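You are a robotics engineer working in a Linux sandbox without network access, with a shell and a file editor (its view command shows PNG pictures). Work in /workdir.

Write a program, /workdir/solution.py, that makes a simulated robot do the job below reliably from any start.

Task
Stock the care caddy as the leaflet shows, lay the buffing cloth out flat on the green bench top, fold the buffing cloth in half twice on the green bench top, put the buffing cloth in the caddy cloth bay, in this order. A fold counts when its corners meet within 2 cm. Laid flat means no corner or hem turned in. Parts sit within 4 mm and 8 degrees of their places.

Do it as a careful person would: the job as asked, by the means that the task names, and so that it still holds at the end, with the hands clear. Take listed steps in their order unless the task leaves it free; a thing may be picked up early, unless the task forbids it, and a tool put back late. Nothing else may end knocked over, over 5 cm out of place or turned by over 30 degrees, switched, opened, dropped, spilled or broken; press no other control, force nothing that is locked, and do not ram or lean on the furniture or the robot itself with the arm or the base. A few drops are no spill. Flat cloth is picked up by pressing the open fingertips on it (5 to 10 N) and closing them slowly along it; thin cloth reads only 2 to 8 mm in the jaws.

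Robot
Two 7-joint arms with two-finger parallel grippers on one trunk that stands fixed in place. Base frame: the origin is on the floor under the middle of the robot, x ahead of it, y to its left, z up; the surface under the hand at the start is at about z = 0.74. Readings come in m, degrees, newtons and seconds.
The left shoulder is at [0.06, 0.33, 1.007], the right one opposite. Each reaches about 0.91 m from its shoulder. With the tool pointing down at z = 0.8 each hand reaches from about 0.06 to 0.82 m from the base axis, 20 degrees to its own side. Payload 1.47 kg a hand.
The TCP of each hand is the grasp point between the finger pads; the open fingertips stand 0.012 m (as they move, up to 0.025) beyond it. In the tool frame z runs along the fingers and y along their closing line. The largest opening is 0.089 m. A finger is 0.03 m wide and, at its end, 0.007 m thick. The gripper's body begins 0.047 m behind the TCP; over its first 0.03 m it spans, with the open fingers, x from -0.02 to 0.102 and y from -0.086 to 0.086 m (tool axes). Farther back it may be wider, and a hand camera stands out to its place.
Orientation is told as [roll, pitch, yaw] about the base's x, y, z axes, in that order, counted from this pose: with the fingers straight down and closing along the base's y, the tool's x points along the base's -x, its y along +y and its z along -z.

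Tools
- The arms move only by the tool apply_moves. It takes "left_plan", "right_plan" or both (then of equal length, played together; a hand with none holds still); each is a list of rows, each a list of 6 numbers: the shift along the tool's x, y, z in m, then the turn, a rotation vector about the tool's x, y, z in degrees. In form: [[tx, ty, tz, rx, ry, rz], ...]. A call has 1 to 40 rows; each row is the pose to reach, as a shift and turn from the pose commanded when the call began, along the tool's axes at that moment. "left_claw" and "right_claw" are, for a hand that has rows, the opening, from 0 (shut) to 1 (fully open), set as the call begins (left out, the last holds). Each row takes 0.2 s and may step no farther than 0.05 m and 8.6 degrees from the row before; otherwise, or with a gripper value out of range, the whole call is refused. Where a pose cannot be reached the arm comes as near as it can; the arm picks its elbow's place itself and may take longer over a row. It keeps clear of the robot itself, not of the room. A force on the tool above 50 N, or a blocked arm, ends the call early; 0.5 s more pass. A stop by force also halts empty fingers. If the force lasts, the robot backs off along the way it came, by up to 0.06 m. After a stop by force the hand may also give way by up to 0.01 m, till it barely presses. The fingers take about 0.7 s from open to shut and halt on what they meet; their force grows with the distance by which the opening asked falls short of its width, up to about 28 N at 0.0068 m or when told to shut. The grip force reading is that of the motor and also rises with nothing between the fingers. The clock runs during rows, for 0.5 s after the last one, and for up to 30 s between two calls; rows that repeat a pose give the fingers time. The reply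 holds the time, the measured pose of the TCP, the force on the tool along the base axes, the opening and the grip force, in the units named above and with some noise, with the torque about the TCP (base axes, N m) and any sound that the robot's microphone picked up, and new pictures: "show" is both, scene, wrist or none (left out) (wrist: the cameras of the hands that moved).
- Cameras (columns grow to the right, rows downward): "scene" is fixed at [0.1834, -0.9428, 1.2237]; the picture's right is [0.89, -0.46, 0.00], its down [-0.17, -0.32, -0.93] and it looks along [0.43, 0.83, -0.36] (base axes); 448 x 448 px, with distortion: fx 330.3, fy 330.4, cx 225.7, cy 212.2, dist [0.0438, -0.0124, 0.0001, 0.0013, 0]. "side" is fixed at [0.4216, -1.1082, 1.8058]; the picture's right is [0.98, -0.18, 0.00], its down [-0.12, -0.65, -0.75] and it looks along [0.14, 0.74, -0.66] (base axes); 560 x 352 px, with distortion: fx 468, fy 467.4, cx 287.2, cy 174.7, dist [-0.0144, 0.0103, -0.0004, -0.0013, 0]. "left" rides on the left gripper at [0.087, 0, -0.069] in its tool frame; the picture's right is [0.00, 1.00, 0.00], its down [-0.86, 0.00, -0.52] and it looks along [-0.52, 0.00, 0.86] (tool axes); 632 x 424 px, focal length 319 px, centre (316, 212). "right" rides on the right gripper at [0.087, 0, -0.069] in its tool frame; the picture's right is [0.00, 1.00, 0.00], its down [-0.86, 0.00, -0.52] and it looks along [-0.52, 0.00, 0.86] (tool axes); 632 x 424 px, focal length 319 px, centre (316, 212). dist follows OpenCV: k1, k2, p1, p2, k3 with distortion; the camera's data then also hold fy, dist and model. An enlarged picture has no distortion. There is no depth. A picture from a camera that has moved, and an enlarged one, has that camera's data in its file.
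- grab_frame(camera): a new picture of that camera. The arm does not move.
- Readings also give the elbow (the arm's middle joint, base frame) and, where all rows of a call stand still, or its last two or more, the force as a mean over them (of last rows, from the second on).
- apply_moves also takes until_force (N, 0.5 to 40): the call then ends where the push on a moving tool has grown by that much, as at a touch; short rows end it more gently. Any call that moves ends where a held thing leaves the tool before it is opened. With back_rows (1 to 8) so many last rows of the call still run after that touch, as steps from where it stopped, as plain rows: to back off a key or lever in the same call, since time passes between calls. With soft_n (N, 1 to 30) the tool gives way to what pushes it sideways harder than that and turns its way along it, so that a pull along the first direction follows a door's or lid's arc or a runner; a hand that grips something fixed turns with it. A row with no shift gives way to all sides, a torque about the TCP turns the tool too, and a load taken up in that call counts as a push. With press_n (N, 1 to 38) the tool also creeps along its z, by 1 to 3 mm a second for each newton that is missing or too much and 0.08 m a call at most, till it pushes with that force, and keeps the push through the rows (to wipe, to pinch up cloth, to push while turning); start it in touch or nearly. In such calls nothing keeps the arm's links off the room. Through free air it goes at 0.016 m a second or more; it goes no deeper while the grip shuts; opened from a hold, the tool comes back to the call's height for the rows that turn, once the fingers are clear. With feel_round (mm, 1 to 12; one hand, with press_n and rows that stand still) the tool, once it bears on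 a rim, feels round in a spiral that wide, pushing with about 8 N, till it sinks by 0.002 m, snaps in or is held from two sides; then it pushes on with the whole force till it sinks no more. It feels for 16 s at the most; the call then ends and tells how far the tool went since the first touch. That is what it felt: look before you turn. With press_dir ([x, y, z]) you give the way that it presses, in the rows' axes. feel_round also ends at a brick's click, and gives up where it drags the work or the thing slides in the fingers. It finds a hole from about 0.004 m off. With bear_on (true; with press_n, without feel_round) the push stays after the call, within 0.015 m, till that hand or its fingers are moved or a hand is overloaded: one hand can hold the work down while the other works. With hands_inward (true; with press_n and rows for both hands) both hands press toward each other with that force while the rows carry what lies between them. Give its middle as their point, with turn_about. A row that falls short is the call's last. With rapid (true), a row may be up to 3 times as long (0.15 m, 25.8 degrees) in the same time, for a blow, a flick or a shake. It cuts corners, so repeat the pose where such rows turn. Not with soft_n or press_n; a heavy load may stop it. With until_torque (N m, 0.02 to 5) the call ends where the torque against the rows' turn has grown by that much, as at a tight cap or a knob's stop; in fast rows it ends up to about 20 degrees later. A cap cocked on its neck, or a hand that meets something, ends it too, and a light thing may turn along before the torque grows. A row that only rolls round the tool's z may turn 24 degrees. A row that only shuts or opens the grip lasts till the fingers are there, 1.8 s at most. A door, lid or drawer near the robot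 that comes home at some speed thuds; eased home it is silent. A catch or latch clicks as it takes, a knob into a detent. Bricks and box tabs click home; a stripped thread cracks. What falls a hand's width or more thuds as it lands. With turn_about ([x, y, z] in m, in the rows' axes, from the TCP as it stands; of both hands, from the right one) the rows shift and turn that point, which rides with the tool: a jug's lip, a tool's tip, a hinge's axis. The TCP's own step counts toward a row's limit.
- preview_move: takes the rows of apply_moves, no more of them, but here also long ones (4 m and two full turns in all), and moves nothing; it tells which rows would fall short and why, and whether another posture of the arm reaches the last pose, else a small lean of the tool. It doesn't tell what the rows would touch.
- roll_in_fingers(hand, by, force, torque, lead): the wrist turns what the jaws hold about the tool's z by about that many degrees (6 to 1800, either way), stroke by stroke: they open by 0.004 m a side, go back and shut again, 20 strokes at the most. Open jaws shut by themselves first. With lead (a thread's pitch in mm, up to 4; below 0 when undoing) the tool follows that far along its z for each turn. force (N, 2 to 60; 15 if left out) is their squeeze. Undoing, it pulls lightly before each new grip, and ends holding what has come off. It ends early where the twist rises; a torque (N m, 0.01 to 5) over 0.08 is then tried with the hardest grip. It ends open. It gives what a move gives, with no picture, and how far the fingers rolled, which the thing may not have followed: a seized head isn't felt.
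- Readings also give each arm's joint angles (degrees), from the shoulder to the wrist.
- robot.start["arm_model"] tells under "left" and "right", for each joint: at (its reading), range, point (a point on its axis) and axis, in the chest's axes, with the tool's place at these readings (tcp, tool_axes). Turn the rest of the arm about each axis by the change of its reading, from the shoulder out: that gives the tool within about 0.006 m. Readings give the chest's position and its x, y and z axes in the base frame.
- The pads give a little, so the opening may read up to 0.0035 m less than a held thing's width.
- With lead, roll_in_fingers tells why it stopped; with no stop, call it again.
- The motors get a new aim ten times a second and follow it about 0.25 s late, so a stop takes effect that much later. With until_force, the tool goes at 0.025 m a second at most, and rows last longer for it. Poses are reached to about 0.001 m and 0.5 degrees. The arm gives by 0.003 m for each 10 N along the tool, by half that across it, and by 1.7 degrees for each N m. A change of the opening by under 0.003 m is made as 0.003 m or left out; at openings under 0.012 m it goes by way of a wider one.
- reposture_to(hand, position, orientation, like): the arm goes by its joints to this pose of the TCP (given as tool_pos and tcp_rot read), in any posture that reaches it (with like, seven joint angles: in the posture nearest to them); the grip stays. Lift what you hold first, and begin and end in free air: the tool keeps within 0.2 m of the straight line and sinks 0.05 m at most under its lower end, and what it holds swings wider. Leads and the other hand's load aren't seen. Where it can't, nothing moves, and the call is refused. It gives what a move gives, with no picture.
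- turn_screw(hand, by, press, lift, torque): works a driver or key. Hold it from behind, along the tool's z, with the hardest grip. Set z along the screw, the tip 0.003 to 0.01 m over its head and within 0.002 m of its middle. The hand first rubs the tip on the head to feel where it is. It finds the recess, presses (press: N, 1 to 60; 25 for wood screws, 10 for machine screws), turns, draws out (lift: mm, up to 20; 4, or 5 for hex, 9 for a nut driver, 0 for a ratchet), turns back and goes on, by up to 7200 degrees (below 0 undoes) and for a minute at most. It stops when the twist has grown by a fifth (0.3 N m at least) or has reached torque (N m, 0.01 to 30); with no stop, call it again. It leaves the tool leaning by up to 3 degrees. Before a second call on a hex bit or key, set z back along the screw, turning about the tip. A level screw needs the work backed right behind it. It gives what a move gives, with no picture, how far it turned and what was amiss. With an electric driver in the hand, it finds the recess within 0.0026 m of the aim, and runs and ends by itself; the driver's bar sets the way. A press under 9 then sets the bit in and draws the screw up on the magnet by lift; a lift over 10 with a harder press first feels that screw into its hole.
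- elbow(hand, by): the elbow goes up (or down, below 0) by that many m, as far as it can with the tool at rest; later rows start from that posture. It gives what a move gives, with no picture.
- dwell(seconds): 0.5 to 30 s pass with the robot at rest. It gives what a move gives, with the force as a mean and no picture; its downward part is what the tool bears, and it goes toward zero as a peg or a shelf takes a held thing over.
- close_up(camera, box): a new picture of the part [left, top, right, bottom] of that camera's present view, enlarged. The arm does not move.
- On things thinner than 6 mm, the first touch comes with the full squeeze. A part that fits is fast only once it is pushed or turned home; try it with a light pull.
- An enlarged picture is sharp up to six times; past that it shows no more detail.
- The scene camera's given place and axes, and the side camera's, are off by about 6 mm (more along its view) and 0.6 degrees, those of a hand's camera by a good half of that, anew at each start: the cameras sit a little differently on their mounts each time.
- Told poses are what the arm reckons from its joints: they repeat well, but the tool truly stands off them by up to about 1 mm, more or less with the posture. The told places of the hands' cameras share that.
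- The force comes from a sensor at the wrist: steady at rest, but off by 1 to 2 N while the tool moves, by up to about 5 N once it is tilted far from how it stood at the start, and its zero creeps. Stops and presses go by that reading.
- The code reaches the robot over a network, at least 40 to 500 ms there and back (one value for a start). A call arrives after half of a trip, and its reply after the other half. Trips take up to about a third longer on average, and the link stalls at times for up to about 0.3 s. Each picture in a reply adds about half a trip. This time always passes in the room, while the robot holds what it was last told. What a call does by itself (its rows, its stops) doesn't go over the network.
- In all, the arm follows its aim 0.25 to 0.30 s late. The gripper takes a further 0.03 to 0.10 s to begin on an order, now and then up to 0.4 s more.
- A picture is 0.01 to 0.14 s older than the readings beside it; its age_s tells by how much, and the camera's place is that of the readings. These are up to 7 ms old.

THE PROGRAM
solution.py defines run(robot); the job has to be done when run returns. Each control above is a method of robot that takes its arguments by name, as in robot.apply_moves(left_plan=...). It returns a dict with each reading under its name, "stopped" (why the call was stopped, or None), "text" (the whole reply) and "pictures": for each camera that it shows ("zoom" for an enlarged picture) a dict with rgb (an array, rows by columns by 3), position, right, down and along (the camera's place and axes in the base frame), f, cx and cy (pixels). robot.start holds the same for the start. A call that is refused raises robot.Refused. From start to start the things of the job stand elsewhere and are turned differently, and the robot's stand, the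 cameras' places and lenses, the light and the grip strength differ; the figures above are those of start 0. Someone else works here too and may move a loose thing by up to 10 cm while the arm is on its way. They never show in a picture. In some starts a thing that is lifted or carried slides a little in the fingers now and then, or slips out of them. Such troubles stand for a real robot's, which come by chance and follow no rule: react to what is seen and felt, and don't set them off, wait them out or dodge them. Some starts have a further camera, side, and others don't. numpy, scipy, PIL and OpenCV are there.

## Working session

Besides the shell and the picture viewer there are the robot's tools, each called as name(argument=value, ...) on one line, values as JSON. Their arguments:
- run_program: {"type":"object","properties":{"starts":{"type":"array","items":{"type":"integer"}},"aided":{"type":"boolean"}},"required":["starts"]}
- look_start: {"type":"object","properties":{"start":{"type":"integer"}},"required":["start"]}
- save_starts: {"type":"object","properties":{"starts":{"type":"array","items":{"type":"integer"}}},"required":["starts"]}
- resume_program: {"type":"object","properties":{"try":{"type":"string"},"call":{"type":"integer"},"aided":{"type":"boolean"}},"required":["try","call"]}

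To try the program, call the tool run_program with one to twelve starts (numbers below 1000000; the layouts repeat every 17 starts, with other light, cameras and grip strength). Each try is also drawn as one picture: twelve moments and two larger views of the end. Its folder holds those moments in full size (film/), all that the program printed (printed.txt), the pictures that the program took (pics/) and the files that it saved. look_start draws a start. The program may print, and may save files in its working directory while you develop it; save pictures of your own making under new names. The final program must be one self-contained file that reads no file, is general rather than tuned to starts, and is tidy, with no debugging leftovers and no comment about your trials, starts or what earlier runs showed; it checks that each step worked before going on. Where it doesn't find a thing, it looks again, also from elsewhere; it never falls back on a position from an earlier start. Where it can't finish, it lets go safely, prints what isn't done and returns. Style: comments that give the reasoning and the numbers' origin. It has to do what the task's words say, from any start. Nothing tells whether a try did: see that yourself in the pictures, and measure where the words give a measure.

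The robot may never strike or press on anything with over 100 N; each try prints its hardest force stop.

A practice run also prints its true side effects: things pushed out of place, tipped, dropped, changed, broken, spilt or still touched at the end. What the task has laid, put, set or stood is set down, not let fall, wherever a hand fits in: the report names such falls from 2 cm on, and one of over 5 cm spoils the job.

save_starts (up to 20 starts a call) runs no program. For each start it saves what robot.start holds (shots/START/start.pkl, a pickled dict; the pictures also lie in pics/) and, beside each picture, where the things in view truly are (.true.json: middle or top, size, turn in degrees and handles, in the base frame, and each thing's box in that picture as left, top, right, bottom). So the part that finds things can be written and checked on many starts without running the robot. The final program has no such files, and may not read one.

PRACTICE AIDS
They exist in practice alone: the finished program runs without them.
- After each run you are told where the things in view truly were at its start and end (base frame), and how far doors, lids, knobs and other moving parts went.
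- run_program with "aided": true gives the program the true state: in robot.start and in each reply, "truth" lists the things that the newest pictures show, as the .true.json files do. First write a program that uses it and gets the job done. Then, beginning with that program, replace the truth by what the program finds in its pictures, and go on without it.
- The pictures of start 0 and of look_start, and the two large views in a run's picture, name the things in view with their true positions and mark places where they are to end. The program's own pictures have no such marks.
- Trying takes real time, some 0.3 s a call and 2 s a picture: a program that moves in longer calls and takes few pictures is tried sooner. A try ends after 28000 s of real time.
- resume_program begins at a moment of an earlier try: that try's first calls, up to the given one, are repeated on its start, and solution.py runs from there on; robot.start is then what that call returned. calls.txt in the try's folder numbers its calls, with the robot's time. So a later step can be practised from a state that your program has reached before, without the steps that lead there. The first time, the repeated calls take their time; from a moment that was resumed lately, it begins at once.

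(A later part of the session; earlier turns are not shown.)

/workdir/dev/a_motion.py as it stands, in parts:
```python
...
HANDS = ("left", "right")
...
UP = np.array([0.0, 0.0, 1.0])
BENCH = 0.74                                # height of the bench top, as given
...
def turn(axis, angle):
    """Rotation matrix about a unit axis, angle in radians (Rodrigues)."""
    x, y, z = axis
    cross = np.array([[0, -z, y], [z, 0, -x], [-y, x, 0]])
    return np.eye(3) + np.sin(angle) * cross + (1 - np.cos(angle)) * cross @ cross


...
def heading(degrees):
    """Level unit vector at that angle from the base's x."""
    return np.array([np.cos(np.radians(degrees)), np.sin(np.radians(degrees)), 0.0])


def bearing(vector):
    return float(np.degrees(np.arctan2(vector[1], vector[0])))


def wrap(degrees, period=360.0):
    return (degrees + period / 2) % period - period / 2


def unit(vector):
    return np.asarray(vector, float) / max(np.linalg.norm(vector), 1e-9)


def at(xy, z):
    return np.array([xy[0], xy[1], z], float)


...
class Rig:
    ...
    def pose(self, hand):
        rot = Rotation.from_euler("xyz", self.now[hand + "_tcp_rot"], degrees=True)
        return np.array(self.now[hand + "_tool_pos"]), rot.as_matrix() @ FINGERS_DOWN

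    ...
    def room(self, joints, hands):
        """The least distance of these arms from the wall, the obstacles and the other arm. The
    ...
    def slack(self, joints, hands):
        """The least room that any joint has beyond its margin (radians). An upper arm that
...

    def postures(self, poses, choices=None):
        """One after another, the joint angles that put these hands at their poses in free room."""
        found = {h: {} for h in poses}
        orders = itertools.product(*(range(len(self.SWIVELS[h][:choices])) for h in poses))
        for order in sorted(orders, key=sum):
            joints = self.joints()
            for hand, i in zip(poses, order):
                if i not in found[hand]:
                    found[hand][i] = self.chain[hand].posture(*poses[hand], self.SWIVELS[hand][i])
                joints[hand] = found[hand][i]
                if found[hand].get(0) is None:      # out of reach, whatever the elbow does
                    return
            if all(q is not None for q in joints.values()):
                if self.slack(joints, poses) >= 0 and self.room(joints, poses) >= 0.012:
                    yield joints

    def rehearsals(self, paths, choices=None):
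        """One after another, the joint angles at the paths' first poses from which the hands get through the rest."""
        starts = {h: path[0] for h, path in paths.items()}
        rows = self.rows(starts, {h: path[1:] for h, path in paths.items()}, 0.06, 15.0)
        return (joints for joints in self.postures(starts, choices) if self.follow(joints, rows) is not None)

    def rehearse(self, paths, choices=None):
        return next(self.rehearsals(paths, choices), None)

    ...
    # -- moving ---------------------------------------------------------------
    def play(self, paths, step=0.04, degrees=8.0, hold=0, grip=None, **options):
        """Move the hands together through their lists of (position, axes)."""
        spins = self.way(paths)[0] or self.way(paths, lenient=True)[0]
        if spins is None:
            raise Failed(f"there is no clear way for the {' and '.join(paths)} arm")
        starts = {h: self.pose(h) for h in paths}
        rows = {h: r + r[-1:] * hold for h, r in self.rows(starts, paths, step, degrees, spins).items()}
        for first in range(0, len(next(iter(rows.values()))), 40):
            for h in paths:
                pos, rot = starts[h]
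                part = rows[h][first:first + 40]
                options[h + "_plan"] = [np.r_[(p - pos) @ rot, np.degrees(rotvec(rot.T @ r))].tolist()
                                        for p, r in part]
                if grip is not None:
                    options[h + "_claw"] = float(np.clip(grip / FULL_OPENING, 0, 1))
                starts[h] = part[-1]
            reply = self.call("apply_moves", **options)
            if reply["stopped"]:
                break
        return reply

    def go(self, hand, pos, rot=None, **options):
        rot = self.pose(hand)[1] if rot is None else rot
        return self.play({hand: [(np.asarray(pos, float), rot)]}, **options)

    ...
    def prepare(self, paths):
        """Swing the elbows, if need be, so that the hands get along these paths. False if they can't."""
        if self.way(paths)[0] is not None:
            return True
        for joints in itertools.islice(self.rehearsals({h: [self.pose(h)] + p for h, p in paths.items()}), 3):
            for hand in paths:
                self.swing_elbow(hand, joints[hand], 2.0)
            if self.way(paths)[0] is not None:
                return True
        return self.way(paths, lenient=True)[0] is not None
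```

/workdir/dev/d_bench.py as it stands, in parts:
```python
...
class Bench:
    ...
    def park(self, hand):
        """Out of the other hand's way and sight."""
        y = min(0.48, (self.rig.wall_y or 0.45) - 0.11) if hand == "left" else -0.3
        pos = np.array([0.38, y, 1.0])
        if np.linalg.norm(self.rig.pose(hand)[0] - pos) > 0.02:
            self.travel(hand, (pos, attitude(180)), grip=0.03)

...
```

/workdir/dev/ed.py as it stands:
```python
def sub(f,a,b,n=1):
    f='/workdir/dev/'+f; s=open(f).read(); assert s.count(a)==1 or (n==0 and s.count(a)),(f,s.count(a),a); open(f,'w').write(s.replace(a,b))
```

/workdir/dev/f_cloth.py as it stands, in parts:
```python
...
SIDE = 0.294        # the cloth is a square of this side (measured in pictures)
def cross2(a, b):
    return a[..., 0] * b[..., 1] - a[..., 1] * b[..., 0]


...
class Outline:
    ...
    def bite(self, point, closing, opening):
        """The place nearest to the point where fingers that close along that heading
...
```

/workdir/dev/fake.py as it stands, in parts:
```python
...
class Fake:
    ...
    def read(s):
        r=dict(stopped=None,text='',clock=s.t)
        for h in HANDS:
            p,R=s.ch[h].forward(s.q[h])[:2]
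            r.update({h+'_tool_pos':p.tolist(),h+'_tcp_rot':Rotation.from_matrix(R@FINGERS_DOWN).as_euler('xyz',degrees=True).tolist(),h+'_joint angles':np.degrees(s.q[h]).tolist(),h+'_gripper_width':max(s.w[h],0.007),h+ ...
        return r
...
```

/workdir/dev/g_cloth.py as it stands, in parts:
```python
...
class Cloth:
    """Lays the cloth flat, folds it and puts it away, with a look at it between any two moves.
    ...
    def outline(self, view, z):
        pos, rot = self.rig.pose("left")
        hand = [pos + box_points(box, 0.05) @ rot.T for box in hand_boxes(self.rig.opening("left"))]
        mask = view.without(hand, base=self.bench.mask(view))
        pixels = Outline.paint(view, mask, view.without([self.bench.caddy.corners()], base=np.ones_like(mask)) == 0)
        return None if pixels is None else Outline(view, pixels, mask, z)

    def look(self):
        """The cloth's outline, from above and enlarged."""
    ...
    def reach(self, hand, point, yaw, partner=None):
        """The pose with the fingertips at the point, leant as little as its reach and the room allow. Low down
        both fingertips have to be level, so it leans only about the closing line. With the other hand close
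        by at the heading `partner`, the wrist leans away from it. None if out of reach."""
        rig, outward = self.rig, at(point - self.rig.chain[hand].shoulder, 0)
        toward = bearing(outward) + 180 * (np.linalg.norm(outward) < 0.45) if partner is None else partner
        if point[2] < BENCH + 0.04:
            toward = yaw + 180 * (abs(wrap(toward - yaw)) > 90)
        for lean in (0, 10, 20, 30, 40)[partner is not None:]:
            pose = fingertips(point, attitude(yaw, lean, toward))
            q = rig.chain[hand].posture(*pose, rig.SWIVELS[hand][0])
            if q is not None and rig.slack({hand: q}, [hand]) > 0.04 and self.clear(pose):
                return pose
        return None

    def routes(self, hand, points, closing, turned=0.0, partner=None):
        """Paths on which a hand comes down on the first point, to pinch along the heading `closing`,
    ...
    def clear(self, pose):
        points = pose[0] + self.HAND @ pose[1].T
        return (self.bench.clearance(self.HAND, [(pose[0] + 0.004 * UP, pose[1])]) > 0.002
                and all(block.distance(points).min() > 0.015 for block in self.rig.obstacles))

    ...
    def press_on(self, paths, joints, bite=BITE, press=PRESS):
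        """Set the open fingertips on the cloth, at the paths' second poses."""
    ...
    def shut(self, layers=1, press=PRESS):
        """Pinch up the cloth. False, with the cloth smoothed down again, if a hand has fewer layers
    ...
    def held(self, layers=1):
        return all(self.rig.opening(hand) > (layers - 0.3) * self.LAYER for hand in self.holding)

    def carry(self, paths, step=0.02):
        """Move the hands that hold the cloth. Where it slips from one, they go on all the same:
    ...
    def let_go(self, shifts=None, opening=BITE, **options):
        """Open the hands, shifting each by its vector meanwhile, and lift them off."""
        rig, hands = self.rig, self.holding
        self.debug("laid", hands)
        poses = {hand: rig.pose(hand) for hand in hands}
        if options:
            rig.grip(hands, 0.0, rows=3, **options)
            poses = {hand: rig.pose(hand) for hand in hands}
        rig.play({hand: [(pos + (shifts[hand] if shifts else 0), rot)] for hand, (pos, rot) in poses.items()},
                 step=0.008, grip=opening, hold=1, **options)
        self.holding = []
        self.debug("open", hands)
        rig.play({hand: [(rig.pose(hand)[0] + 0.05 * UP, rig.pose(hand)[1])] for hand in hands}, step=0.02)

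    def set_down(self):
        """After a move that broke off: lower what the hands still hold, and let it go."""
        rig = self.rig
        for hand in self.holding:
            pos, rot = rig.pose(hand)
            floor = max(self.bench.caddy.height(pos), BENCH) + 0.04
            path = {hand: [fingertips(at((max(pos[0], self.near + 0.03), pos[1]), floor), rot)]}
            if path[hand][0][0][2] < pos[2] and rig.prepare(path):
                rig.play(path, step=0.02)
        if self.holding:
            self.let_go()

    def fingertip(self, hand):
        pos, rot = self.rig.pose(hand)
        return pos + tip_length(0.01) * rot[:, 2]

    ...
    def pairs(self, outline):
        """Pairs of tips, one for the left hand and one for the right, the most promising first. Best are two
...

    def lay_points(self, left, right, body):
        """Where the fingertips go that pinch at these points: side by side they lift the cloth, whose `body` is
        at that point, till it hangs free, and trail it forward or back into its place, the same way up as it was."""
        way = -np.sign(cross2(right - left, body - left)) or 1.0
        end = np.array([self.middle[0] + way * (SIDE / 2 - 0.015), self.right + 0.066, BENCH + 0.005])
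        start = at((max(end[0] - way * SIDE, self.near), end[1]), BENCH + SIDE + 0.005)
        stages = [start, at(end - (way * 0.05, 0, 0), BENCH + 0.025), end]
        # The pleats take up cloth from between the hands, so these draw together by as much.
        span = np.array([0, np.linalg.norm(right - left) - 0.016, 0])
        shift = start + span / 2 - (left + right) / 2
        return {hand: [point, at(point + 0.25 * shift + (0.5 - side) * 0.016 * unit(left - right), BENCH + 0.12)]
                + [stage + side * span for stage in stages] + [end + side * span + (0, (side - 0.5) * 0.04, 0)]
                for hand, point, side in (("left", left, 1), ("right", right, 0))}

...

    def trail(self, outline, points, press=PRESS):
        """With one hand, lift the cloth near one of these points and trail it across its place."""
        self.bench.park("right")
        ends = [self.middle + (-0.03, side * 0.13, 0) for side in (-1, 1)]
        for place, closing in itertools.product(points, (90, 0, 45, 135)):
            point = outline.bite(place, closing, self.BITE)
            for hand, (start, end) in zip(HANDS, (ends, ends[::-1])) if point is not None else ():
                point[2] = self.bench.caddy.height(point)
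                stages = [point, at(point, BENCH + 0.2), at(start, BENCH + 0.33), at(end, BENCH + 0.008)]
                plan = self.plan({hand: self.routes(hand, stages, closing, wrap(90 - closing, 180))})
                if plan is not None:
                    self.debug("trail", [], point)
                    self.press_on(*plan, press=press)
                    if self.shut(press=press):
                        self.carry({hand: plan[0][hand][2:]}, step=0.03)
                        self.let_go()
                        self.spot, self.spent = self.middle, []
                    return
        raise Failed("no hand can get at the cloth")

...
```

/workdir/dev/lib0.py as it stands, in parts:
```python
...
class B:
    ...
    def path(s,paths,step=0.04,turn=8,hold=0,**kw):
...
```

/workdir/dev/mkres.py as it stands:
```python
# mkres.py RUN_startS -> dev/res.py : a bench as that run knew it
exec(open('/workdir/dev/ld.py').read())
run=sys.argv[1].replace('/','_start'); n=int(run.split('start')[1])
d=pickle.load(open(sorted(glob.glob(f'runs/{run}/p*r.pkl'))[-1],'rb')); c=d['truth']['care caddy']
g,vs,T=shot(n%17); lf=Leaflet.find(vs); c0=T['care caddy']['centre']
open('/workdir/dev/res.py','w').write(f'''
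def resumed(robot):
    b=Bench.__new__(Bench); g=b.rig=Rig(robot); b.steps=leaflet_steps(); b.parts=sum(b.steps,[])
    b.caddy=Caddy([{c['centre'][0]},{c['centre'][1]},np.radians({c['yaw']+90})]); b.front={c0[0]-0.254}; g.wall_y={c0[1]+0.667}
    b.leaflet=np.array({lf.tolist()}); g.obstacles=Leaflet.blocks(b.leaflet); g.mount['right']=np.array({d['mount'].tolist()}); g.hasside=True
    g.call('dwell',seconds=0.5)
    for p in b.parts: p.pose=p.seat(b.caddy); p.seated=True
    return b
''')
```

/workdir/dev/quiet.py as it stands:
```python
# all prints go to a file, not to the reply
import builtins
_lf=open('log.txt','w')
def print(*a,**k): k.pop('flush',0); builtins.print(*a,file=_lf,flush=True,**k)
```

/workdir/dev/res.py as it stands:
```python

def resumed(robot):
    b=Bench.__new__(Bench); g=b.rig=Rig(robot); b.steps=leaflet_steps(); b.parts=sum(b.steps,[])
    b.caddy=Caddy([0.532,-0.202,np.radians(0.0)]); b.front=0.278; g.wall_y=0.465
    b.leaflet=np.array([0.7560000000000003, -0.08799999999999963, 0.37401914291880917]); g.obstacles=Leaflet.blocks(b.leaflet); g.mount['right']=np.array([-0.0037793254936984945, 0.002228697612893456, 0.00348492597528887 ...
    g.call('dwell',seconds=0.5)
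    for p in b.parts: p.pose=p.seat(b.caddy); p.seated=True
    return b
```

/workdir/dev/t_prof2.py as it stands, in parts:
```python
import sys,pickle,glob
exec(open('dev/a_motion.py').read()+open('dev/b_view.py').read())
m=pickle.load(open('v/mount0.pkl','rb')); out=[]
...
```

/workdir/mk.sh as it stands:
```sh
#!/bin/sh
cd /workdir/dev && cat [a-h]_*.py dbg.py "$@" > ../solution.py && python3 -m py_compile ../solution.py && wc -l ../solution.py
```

View /workdir/v/a.png

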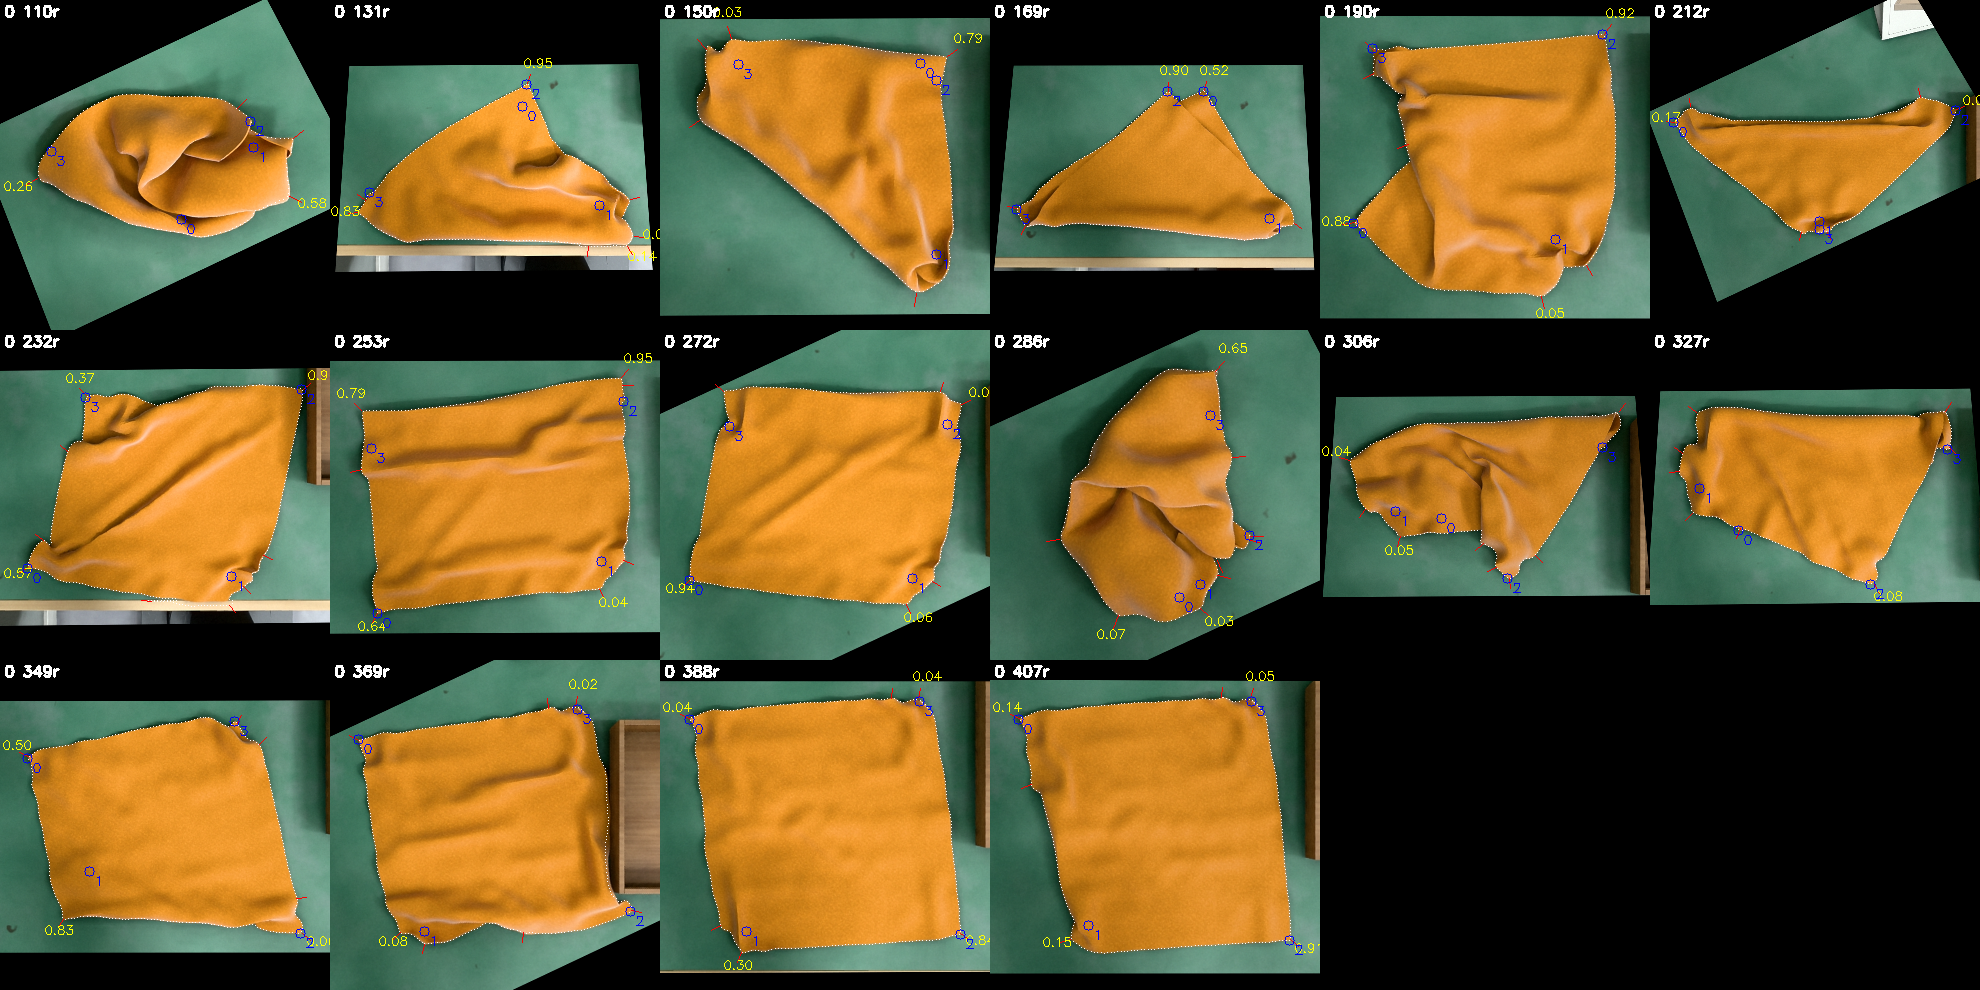

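```bash
cd /workdir; python3 dev/story.py 028/2 028/12; for s in 1 12; do echo "=== $s"; sed -n '/CLOTH/,$p' runs/028_start$s/log.txt | sed 's/ truth \[\[.*\]\]//' | cut -c1-220 | awk '!s[$0]++' | head -42; done
```

```text
19
=== 1
CLOTH 118
#121 t=215 LOOK folds=None open=0.22 whole=True sides [201, 112, 228, 82] stray 42 mid [578, 204] 0.21 0.793
#121 t=215 chose [667, 295, 742] [502, 126, 742] [0, 456] [90, 90]
#128 t=240 shut r[539, 129, 748] yaw226 ln10 sw-1 F[0.0, 1.0, 7.5] w7.9 l[633, 274, 744] yaw225 ln10 sw-45 F[0.9, 0.4, 6.5] w7.2
#130 t=248 stretched l[425, 249, 1041] yaw270 ln10 sw-50 F[-0.2, -0.5, 0.1] w3.1 r[425, 30, 1037] yaw270 ln10 sw-0 F[0.2, 0.5, 0.2] w5.3
#131 t=253 laid r[705, 30, 751] yaw270 ln10 sw-7 F[-0.4, 0.3, 6.0] w5.3 l[704, 245, 756] yaw270 ln40 sw-37 F[0.1, 0.2, 2.4] w3.1
   WHY ['left'] [array([671., 281., 911.])] [array([ 19.,  52., -47.,  71.,  72.,  93.,  58.]), array([ 21.,  62.,   8.,  48.,   2.,  66., -66.])] (np.float64(0.52), np.float64(0.005))
With the cloth: there is no clear way for the left arm.
Traceback (most recent call last):
  File "solution.py", line 2307, in run
    Cloth(b).stow(); print('DONE')
    ~~~~~~~~~~~~~^^
  File "solution.py", line 2195, in stow
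    raise Failed("the cloth is not folded and in its bay")
<run_path>.Failed: the cloth is not folded and in its bay

=== 12
CLOTH 122
#125 t=209 LOOK folds=None open=0.20 whole=True sides [137, 168, 70, 229] stray 23 mid [558, 388] 0.19 0.807
#125 t=209 chose [592, 495, 742] [567, 270, 742] [104, 326] [90, 90]
#133 t=236 shut r[581, 313, 753] yaw84 ln31 sw4 F[-0.9, -0.1, 7.4] w6.4 l[548, 447, 745] yaw263 ln10 sw-32 F[-0.8, -1.1, 8.6] w5.9
#135 t=243 stretched l[331, 411, 1039] yaw270 ln10 sw-38 F[0.6, -1.0, -0.2] w5.3 r[330, 232, 1041] yaw90 ln40 sw0 F[0.1, 0.6, 0.2] w5.3
#138 t=250 laid r[610, 232, 754] yaw90 ln20 sw8 F[-0.9, 0.2, 7.8] w5.5 l[610, 407, 750] yaw270 ln10 sw-35 F[-0.7, -1.5, 4.3] w5.5
#150 t=268 LOOK folds=None open=0.40 whole=False sides [338, 234, 147, 137] stray 61 mid [605, 321] 0.4 0.777
#150 t=268 chose [717, 414, 742] [500, 196, 742] [969, 868] [45, 45]
#160 t=296 shut r[510, 237, 742] yaw180 ln0 sw3 F[-1.2, -0.5, 7.8] w2.4 l[682, 409, 742] yaw270 ln0 sw22 F[0.8, -0.3, 6.2] w2.4
#162 t=305 stretched l[639, 544, 1039] yaw315 ln0 sw16 F[0.6, -0.2, -0.5] w2.9 r[638, 230, 1038] yaw225 ln30 sw-3 F[-0.8, -0.3, -0.6] w2.4
#163 t=310 laid r[346, 229, 744] yaw225 ln0 sw-4 F[-0.2, 0.7, 0.3] w2.4 l[346, 541, 745] yaw315 ln0 sw1 F[0.4, 0.1, 0.1] w2.9
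#174 t=329 LOOK folds=None open=0.59 whole=True sides [298, 164, 300, 337] stray 47 mid [410, 386] 0.6 0.762
#174 t=329 chose [557, 380, 742] [365, 178, 742] [955, 914] [0, 0]
#184 t=356 shut r[375, 219, 742] yaw136 ln1 sw3 F[4.0, 3.7, 7.2] w2.4 l[522, 362, 743] yaw136 ln0 sw38 F[-4.6, -2.5, 8.8] w7.7
#186 t=362 stretched l[330, 431, 1036] yaw180 ln0 sw56 F[0.3, -3.1, -0.8] w2.9 r[329, 232, 1033] yaw180 ln1 sw-3 F[0.1, 3.2, -0.2] w2.4
#187 t=366 laid r[608, 231, 751] yaw180 ln20 sw6 F[-1.1, 3.8, 0.4] w2.4 l[610, 429, 747] yaw180 ln0 sw37 F[-0.6, -3.7, 3.9] w2.9
   WHY ['right', 'left'] [array([601., 211., 771.]), array([610., 450., 772.])] [array([-56.,  48.,  54., 104., -48.,  54.,  20.]), array([ 51.,  82.,  -7.,  23., -10.,  63.,  54.])] (np.float64(-0.37), np.float64(0.036)
With the cloth: there is no clear way for the right and left arm.
#188 t=367 laid r[609, 231, 748] yaw180 ln20 sw-171 F[-0.6, 4.1, 1.0] w2.4 l[610, 430, 747] yaw180 ln0 sw37 F[-0.4, -4.2, 3.1] w2.9
   WHY ['right', 'left'] [array([601., 231., 821.]), array([610., 429., 823.])] [array([-57.,  46.,  56., 104., -46.,  56.,  18.]), array([ 51.,  79.,  -6.,  23., -10.,  65.,  54.])] None
 the above exception, another exception occurred:

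Traceback (most recent call last):
  File "solution.py", line 2307, in run
    Cloth(b).stow(); print('DONE')
    ~~~~~~~~~~~~~^^
  File "solution.py", line 2194, in stow
    self.set_down()
  File "solution.py", line 1974, in set_down
    self.let_go()
    ~~~~~~~~~~~^^
  File "solution.py", line 1962, in let_go
    rig.play({hand: [(rig.pose(hand)[0] + 0.05 * UP, rig.pose(hand)[1])] for hand in hands}, step=0.02)
    ~~~~~~~~^^^^^^^^^^^^^^^^^^^^^^^^^^^^^^^^^^^^^^^^^^^^^^^^^^^^^^^^^^^^^^^^^^^^^^^^^^^^^^^^^^^^^^^^^^^
  File "solution.py", line 2236, in play
    try: return super().play(paths,**k)
                ~~~~~~~~~~~~^^^^^^^^^^^
  File "solution.py", line 350, in play
    raise Failed(f"there is no clear way for the {' and '.join(paths)} arm")
<run_path>.Failed: there is no clear way for the right and left arm
rt 624 387.2 []
```

View /workdir/v/a.png

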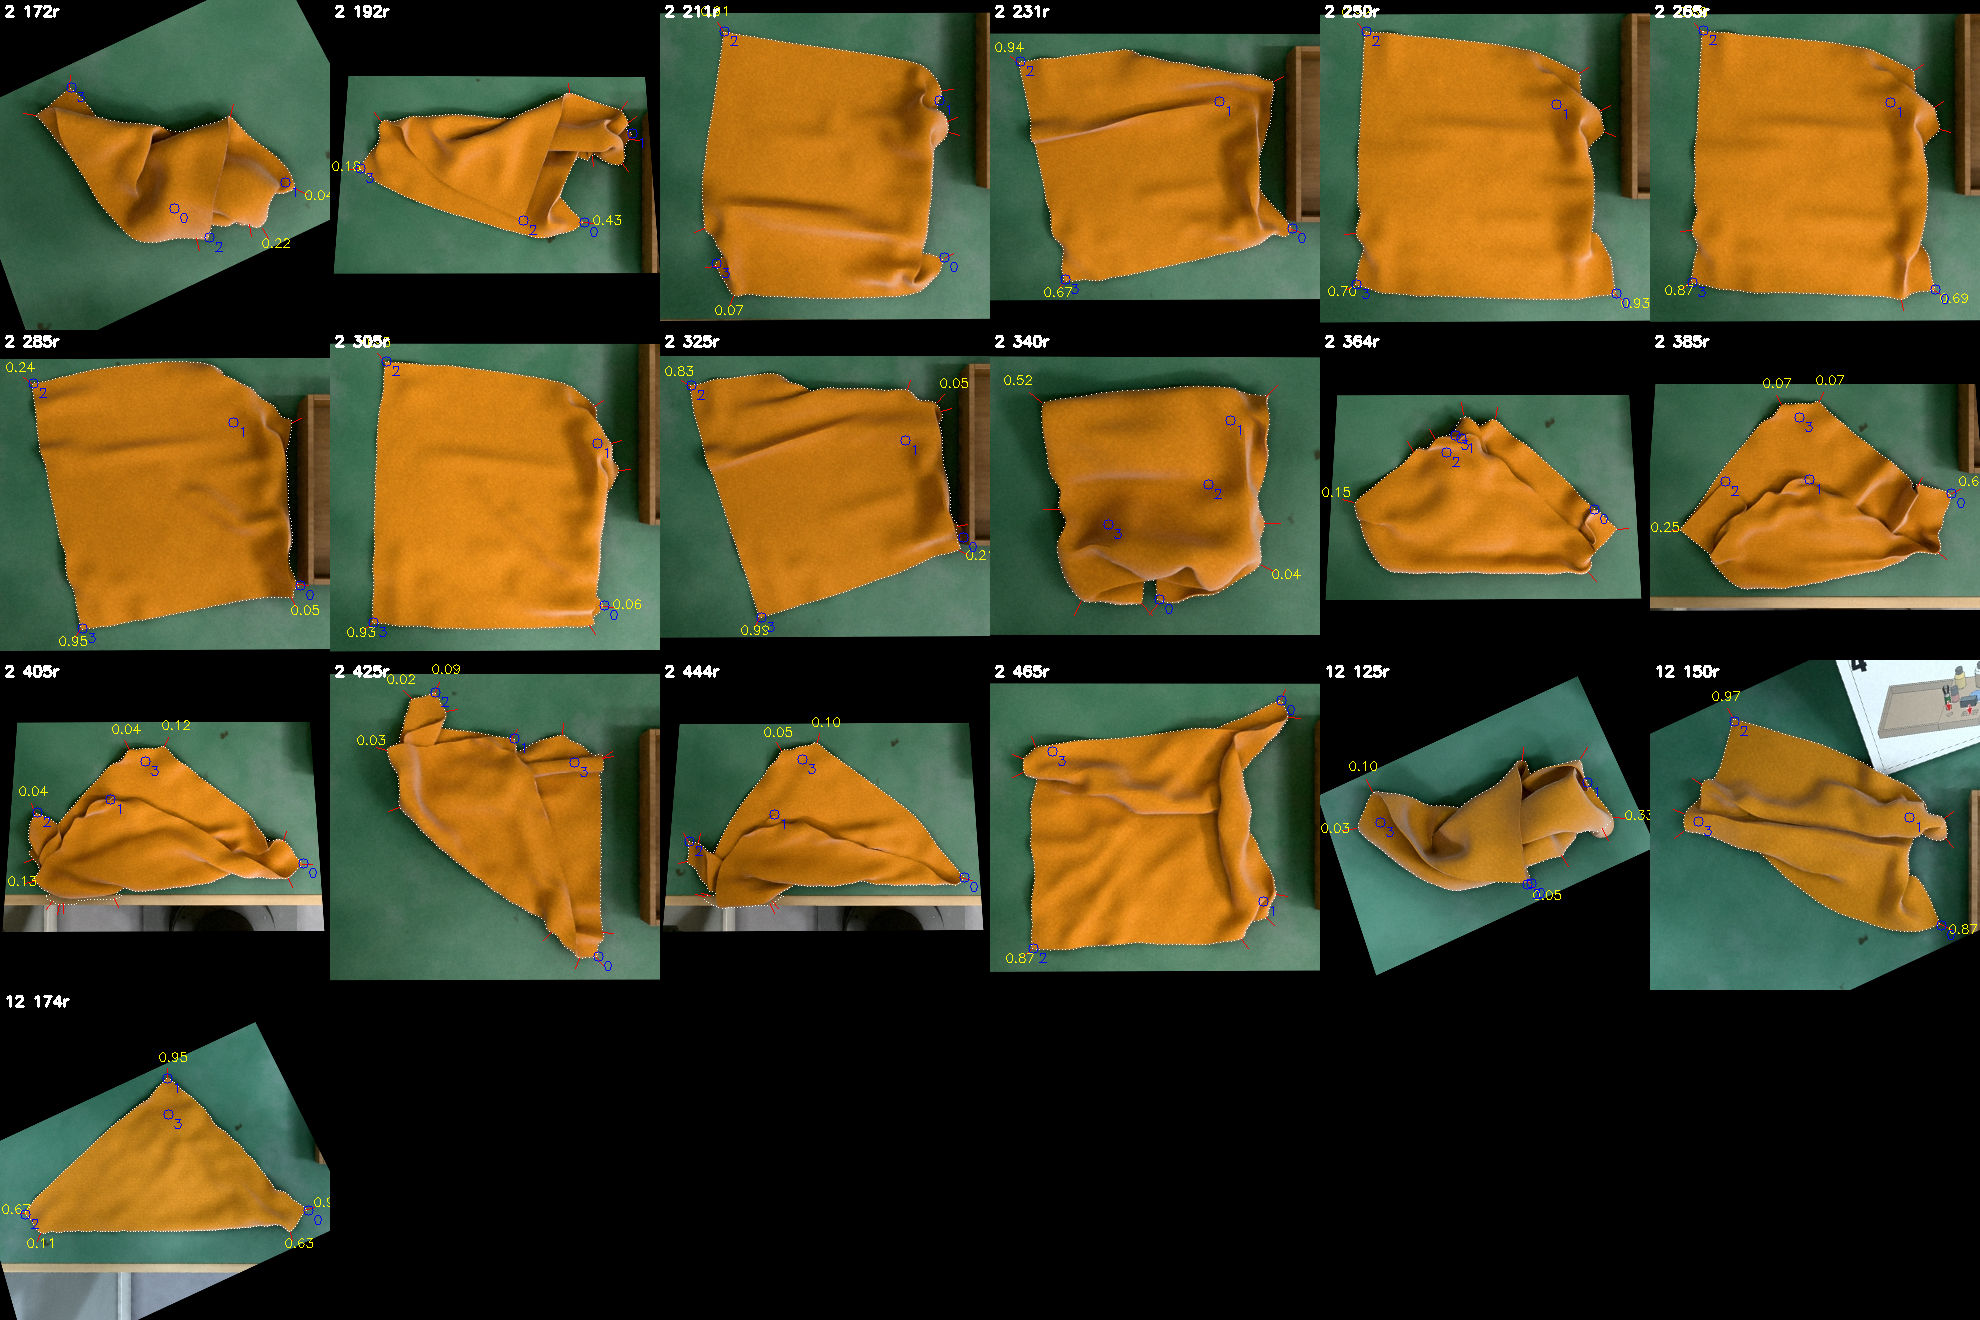

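```bash
cd /workdir; tail -qn1 runs/028_start*/log.txt; python3 dev/mkres.py 028/2; cat > dev/x9.py <<'E'
def show(c):
    o=c.look(); c.debug('sides',[],o); return o
def drag(c,moves,closing=None,press=5,bite=0.06):
    # moves: {hand:(point,vector)}
    g=c.rig
    if 'right' not in moves: c.bench.park('right')
    plan=c.plan({h:c.routes(h,[at(p,BENCH),at(p+v,BENCH)],bearing(v)+90 if closing is None else closing) for h,(p,v) in moves.items()})
    if plan is None: print('no plan'); return
    c.press_on(*plan,bite=bite,press=press); c.debug('pressed',c.holding)
    g.play({h:[(g.pose(h)[0]+v,g.pose(h)[1])] for h,(p,v) in moves.items()},step=0.012,press_n=press,hold=1); c.debug('dragged',c.holding)
    g.play({h:[(g.pose(h)[0]+0.05*UP,g.pose(h)[1])] for h in moves},step=0.02); c.holding=[]
SNAP=('dragged',)
def run(robot):
    b=resumed(robot); g=b.rig; c=Cloth(b); c.spot=c.middle
    o=show(c)
    drag(c,{'left':(np.array([0.52,0.235,BENCH]),np.array([0,0.11,0]))}); o=show(c)
    drag(c,{'left':(np.array([0.46,0.14,BENCH]),np.array([0,-0.11,0]))}); o=show(c)
    drag(c,{'left':(np.array([0.41,0.235,BENCH]),np.array([-0.04,0.11,0]))}); o=show(c)
E
./mk.sh quiet.py r1.py c1.py res.py x9.py; grep -n "^250\|^249\|^ *250" runs/028_start2/calls.txt | cut -c1-200
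```

```text
rt 1661 983.1 []
   WHY ['left'] [array([671., 281., 911.])] [array([ 19.,  52., -47.,  71.,  72.,  93.,  58.]), array([ 21.,  62.,   8.,  48.,   2.,  66., -66.])] (np.float64(0.52), np.float64(0.005))
rt 1811 1010.7 ['eraser', 'brush']
rt 624 387.2 []
rt 1651 829.2 []
rt 1612 921.9 []
rt 1869 1015.0 []
rt 1550 821.9 []
2336 ../solution.py
249:249 418.4 s grab_frame
250:250 418.6 s close_up
```

resume_program(try="028_start2", call=250, aided=true)

```text
start 2: the program crashed; ended at 439 s after 15 calls; force stops 0; side effects: none; picture: runs/029_start2/film.png
truly, at the start (base frame, m): guitar polish bottle middle [0.354, -0.129, 0.796], turned 0.0 degrees; lemon oil bottle middle [0.486, 0.029, 0.789], turned -49.0 degrees; fret paste tin middle [0.429, -0.204, 0.753], turned -172.0 degrees; string cleaner stick middle [0.405, -0.314, 0.78], turned -56.0 degrees; fret eraser middle [0.359, 0.0, 0.754], turned -66.0 degrees; dusting brush middle [0.546, 0.051, 0.79], turned -124.0 degrees; buffing cloth middle [0.515, 0.221, 0.758], its own corners [[0.478, 0.229, 0.741], [0.504, 0.122, 0.741], [0.451, 0.195, 0.745], [0.596, 0.329, 0.741]], 23% lying open; green bench top top [0.727, 0.035, 0.74], turned 90.0 degrees; caddy cloth bay top [0.582, -0.136, 0.746], turned 90.0 degrees; care caddy middle [0.582, -0.202, 0.757], turned -90.0 degrees
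truly, at the end (base frame, m): guitar polish bottle middle [0.649, -0.33, 0.804], turned 0.0 degrees; lemon oil bottle middle [0.649, -0.261, 0.797], turned 4.0 degrees; fret paste tin middle [0.581, -0.329, 0.775], turned -92.0 degrees; string cleaner stick middle [0.586, -0.262, 0.788], turned -56.0 degrees; fret eraser middle [0.516, -0.329, 0.774], turned -90.0 degrees; dusting brush middle [0.521, -0.26, 0.798], turned -124.0 degrees; buffing cloth middle [0.514, 0.222, 0.743], its own corners [[0.366, 0.081, 0.743], [0.603, 0.121, 0.742], [0.669, 0.362, 0.743], [0.385, 0.369, 0.742]], 94% lying open; green bench top top [0.727, 0.035, 0.74], turned 90.0 degrees; caddy cloth bay top [0.582, -0.136, 0.746], turned 90.0 degrees; care caddy middle [0.582, -0.202, 0.757], turned -90.0 degrees
Traceback (most recent call last):
  File "solution.py", line 2334, in run
    drag(c,{'left':(np.array([0.52,0.235,BENCH]),np.array([0,0.11,0]))}); o=show(c)
                                                                            ~~~~^^^
  File "solution.py", line 2320, in show
    o=c.look(); c.debug('sides',[],o); return o
  File "solution.py", line 1827, in look
    bench.park("left")
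    ~~~~~~~~~~^^^^^^^^
  File "solution.py", line 1197, in park
    self.travel(hand, (pos, attitude(180)), grip=0.03)
    ~~~~~~~~~~~^^^^^^^^^^^^^^^^^^^^^^^^^^^^^^^^^^^^^^^
  File "solution.py", line 1175, in travel
    rig.play(path)
    ~~~~~~~~^^^^^^
  File "solution.py", line 2236, in play
    try: return super().play(paths,**k)
                ~~~~~~~~~~~~^^^^^^^^^^^
  File "solution.py", line 350, in play
    raise Failed(f"there is no clear way for the {' and '.join(paths)} arm")
<run_path>.Failed: there is no clear way for the left arm
```

```bash
cd /workdir; cat runs/029_start2/log.txt | cut -c1-260; python3 dev/story.py 029/2
```

```text
#4 t=421 LOOK folds=None open=0.88 whole=True sides [291, 282, 243, 299] stray 19 mid [507, 130] truth [[373, -27, 748], [586, 39, 741], [668, 254, 743], [382, 265, 743]] 0.87 0.769
#11 t=434 pressed l[521, 235, 738] yaw270 ln0 sw-22 F[-1.1, 0.5, 4.6] w60.7
#12 t=437 dragged l[521, 345, 738] yaw270 ln0 sw-21 F[-0.1, -1.2, 4.4] w60.4
   WHY ['left'] [array([520., 346., 840.])] [array([ 54.,  22., -56., 130.,  28.,  41.,  68.]), array([ 34., -34., -24., 139., -14.,  73.,  18.])] (np.float64(0.05), np.float64(0.007))
2
```

View /workdir/v/a.png

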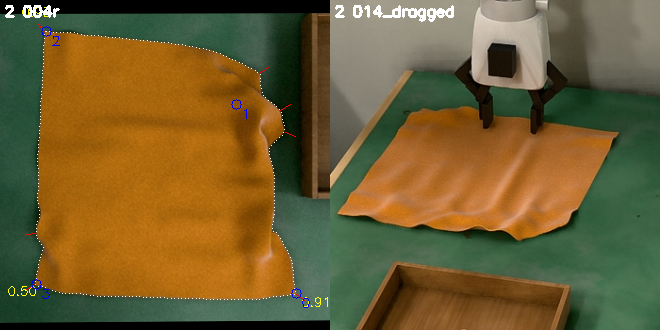

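```bash
cd /workdir; python3 - <<'E'
exec(open('/workdir/dev/ed.py').read())
sub('a_motion.py','''    def postures(self, poses, choices=None):
        """One after another, the joint angles that put these hands at their poses in free room."""
''','''    def postures(self, poses, choices=None, room=0.012):
        """One after another, the joint angles that put these hands at their poses with that much room."""
''')
sub('a_motion.py','self.room(joints, poses) >= 0.012:','self.room(joints, poses) >= room:')
sub('a_motion.py','def rehearsals(self, paths, choices=None):','def rehearsals(self, paths, choices=None, room=0.012):')
sub('a_motion.py','self.postures(starts, choices) if','self.postures(starts, choices, room) if')
sub('a_motion.py','''        for joints in itertools.islice(self.rehearsals({h: [self.pose(h)] + p for h, p in paths.items()}), 3):
''','''        room = min(self.room(self.joints(), paths) - 0.004, 0.012)
        for joints in itertools.islice(self.rehearsals({h: [self.pose(h)] + p for h, p in paths.items()}, room=room), 3):
''')
sub('a_motion.py','''    def play(self, paths, step=0.04, degrees=8.0, hold=0, grip=None, **options):
        """Move the hands together through their lists of (position, axes)."""
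        spins = self.way(paths)[0] or self.way(paths, lenient=True)[0]
        if spins is None:
''','''    def play(self, paths, step=0.04, degrees=8.0, hold=0, grip=None, anyway=False, **options):
        """Move the hands together through their lists of (position, axes).
        `anyway` is for short moves that must not be refused, such as letting go and lifting off."""
        spins = self.way(paths)[0] or self.way(paths, lenient=True)[0]
        if spins is None and not anyway:
''')
sub('d_bench.py','''            rig.prepare(path)
            rig.play(path)
''','''            rig.prepare(path)
            rig.play(path, anyway=True)
''')
sub('g_cloth.py','''rig.slack({hand: q}, [hand]) > 0.04 and self.clear(pose):''','''rig.slack({hand: q}, [hand]) > 0.04 and q[3] > np.radians(36) and self.clear(pose):''')
sub('g_cloth.py','''step=0.008, grip=opening, hold=1, **options)''','''step=0.008, grip=opening, hold=1, anyway=True, **options)''')
sub('g_cloth.py','''rig.pose(hand)[1])] for hand in hands}, step=0.02)''','''rig.pose(hand)[1])] for hand in hands},
                 step=0.02, anyway=True)''')
s=open('dev/g_cloth.py').read()
a=s.index('    def lay_points('); b=s.index('    def trail(')
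s=s[:a]+'''    def lay_points(self, pinches, outward, body):
        """Where the fingertips go that pinch at these points. Side by side they lift the cloth, whose `body` is at that
        point, till it hangs free, and trail it forward or back into its place, the same way up as it was. Each comes down
        against its way `outward`, so that what dangles from the jaws trails too, and then wipes out along it."""
        left, right = pinches
        way = -np.sign(cross2(right - left, body - left)) or 1.0
        end = np.array([self.middle[0] + way * (SIDE / 2 - 0.04), self.right + 0.06, BENCH + self.variant("over", 0.04)])
        start = at((max(end[0] - way * (SIDE - 0.03), self.near), end[1]), BENCH + SIDE)
        # Pleats take up cloth from between the hands, so these draw together by as much.
        taken = 0.008 * np.abs(outward @ unit(left - right)).sum()
        span = np.array([0, np.linalg.norm(right - left) - taken, 0])
        shift, turned = start + span / 2 - (left + right) / 2, turn(UP, np.radians(90 - bearing(left - right)))
        points = {}
        for hand, point, out, side in zip(HANDS, pinches, outward @ turned.T, (1, 0)):
            down = at(end + side * span - self.variant("back", 0.025) * out * (1, 0.3, 0), BENCH + 0.005)
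            points[hand] = [point, at(point + 0.25 * shift + (0.5 - side) * taken * unit(left - right), BENCH + 0.12),
                            start + side * span, end + side * span, down, down + self.variant("wipe", 0.05) * out * (1, 0.5, 0)]
        return points

    def lay_out(self, outline):
        """Take the cloth in both hands, draw it taut and lay it down. False if no pair of tips is in reach."""
        for a, b in self.pairs(outline)[:12]:
            line = bearing(b.point - a.point)
            for turns in self.variant("turns", ((90, 90), (45, 45), (0, 90), (0, 0))):
                closings = [line + np.copysign(by, wrap(bearing(t.inward) - line, 180)) for t, by in zip((a, b), turns)]
                pinches = [outline.bite(t.point, c, self.BITE) for t, c in zip((a, b), closings)]
                if any(point is None for point in pinches):
                    continue
                outward = np.array([heading(c + 180 * (heading(c) @ t.inward > 0)) for t, c in zip((a, b), closings)])
                points = self.lay_points([at(point, BENCH) for point in pinches], outward, outline.centre)
                close = np.linalg.norm(pinches[1] - pinches[0]) < 0.215      # upright, the wrists need that much
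                plan = self.plan({hand: self.routes(hand, points[hand], closing, wrap(-90 - line),
                                                    partner if close and by == 90 else None)
                                  for hand, closing, by, partner in zip(HANDS, closings, turns, (line, line + 180))})
                if plan is not None:
                    self.debug("chose", [], a.point, b.point, (a.merit, b.merit), np.array(turns) / 1e3)
                    self.press_on(*plan)
                    if self.shut():
                        self.stretch_and_lay(plan[0])
                    else:
                        self.spent.append((a.point, b.point))
                    return True
        return False

    def stretch_and_lay(self, paths):
        """Lift the cloth; the left hand draws it taut, as far as the wall lets it; then both lay it down."""
        rig, (pos, rot) = self.rig, paths["left"][3]

        def widened(by):
            return {"left": [(p + (0, by, 0), r) for p, r in paths["left"][3:]], "right": paths["right"][3:]}

        self.carry({hand: path[2:4] for hand, path in paths.items()}, step=0.03)
        most = min(1.3 * SIDE - (pos[1] - paths["right"][3][0][1]), 0.2)
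        most = next((by for by in np.arange(most, 0, -0.02) if rig.rehearse(widened(by))), 0.0)
        if most and self.held() and rig.prepare({"left": widened(most)["left"][:1]}):
            rig.go("left", pos + (0, most, 0), rot, step=0.005, until_force=2.0)
        self.debug("stretched", HANDS)
        # Eased by 4 mm, the hem lands straight but not under strain.
        paths = widened(max(rig.pose("left")[0][1] - pos[1] - 0.004, 0))
        self.carry({hand: path[:-2] for hand, path in paths.items()}, step=0.03)
        self.debug("over", HANDS)
        self.carry({hand: path[-2:-1] for hand, path in paths.items()}, step=0.012)
        self.spot, self.spent = self.middle, [[self.fingertip(hand) for hand in HANDS]]
        # Pressing on it as they open and go out, the fingers iron out their pleats.
        self.let_go({hand: at(path[-1][0] - path[-2][0], 0) for hand, path in paths.items()}, press_n=3)

'''+s[b:]
open('dev/g_cloth.py','w').write(s)
E
python3 dev/mkres.py 021/4; cat > dev/x10.py <<'E'
import os
def show(c):
    o=c.look(); c.debug('sides',[],o); return o
SNAP=('stretched','over','laid','open')
def run(robot):
    print(os.getcwd(),os.listdir('.'))
    b=resumed(robot); g=b.rig; c=Cloth(b); c.spot=c.middle
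    for k in range(3):
        o=show(c); print(c.lay_out(o))
    show(c)
E
./mk.sh quiet.py r1.py c1.py res.py x10.py; python3 dev/t_plan.py 4 | cut -c1-200
```

```text
2339 ../solution.py

start 4 0.278 -0.036
  heap view [-0.01 -0.  ] -> False cpu1.6 sim3 rep0
  trail view [-0.01 -0.  ]   l:yaw180 ln0 sw-46 -> None cpu0.5 sim28 rep3
  near view [-0.01 -0.  ]  [0.09 0.09]   r:yaw270 ln0 sw1 l:yaw270 ln0 sw-54 span0.28 -> True cpu0.9 sim38 rep3
  far view [-0.01 -0.  ]  [0.09 0.09]   r:yaw270 ln0 sw2 l:yaw270 ln0 sw-46 span0.28 -> True cpu1.1 sim38 rep2
  left view [-0.01 -0.  ] -> False cpu4.1 sim10 rep1
  right view [-0.01 -0.  ] -> False cpu2.2 sim1 rep0
  fold1 view [-0.01 -0.  ]   r:yaw270 ln0 sw-0 l:yaw270 ln0 sw-45 -> None cpu0.4 sim22 rep1
  fold2 view [-0.01 -0.  ]   l:yaw180 ln0 sw-33 -> None cpu0.5 sim32 rep2
  bay view [-0.01 -0.  ]   r:yaw180 ln0 sw3 -> None cpu0.3 sim32 rep0
```

resume_program(try="023_start4", call=138, aided=true)

```text
start 4: the program ran to its end; ended at 432 s after 80 calls; force stops 0; side effects: none; picture: runs/030_start4/film.png
truly, at the start (base frame, m): guitar polish bottle middle [0.384, -0.277, 0.796], turned -124.0 degrees; lemon oil bottle middle [0.405, 0.113, 0.789], turned 51.0 degrees; fret paste tin middle [0.38, -0.13, 0.753], turned 21.0 degrees; string cleaner stick middle [0.313, -0.243, 0.78], turned 66.0 degrees; fret eraser middle [0.343, -0.404, 0.754], turned 131.0 degrees; dusting brush middle [0.406, 0.041, 0.79], turned -118.0 degrees; buffing cloth middle [0.571, 0.201, 0.761], its own corners [[0.522, 0.175, 0.741], [0.596, 0.086, 0.741], [0.515, 0.154, 0.75], [0.576, 0.353, 0.741]], 25% lying open; green bench top top [0.677, 0.035, 0.74], turned 90.0 degrees; caddy cloth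 bay top [0.532, -0.136, 0.746], turned 90.0 degrees; care caddy middle [0.532, -0.202, 0.757], turned -90.0 degrees
truly, at the end (base frame, m): guitar polish bottle middle [0.384, -0.277, 0.796], turned -124.0 degrees; lemon oil bottle middle [0.599, -0.262, 0.797], turned 51.0 degrees; fret paste tin middle [0.38, -0.13, 0.753], turned 21.0 degrees; string cleaner stick middle [0.313, -0.243, 0.78], turned 66.0 degrees; fret eraser middle [0.343, -0.404, 0.754], turned 131.0 degrees; dusting brush middle [0.472, -0.261, 0.798], turned -118.0 degrees; buffing cloth middle [0.391, 0.157, 0.743], its own corners [[0.527, 0.299, 0.741], [0.512, 0.003, 0.741], [0.303, 0.012, 0.747], [0.32, 0.299, 0.745]], 72% lying open; green bench top top [0.677, 0.035, 0.74], turned 90.0 degrees; caddy cloth bay top [0.532, -0.136, 0.746], turned 90.0 degrees
```

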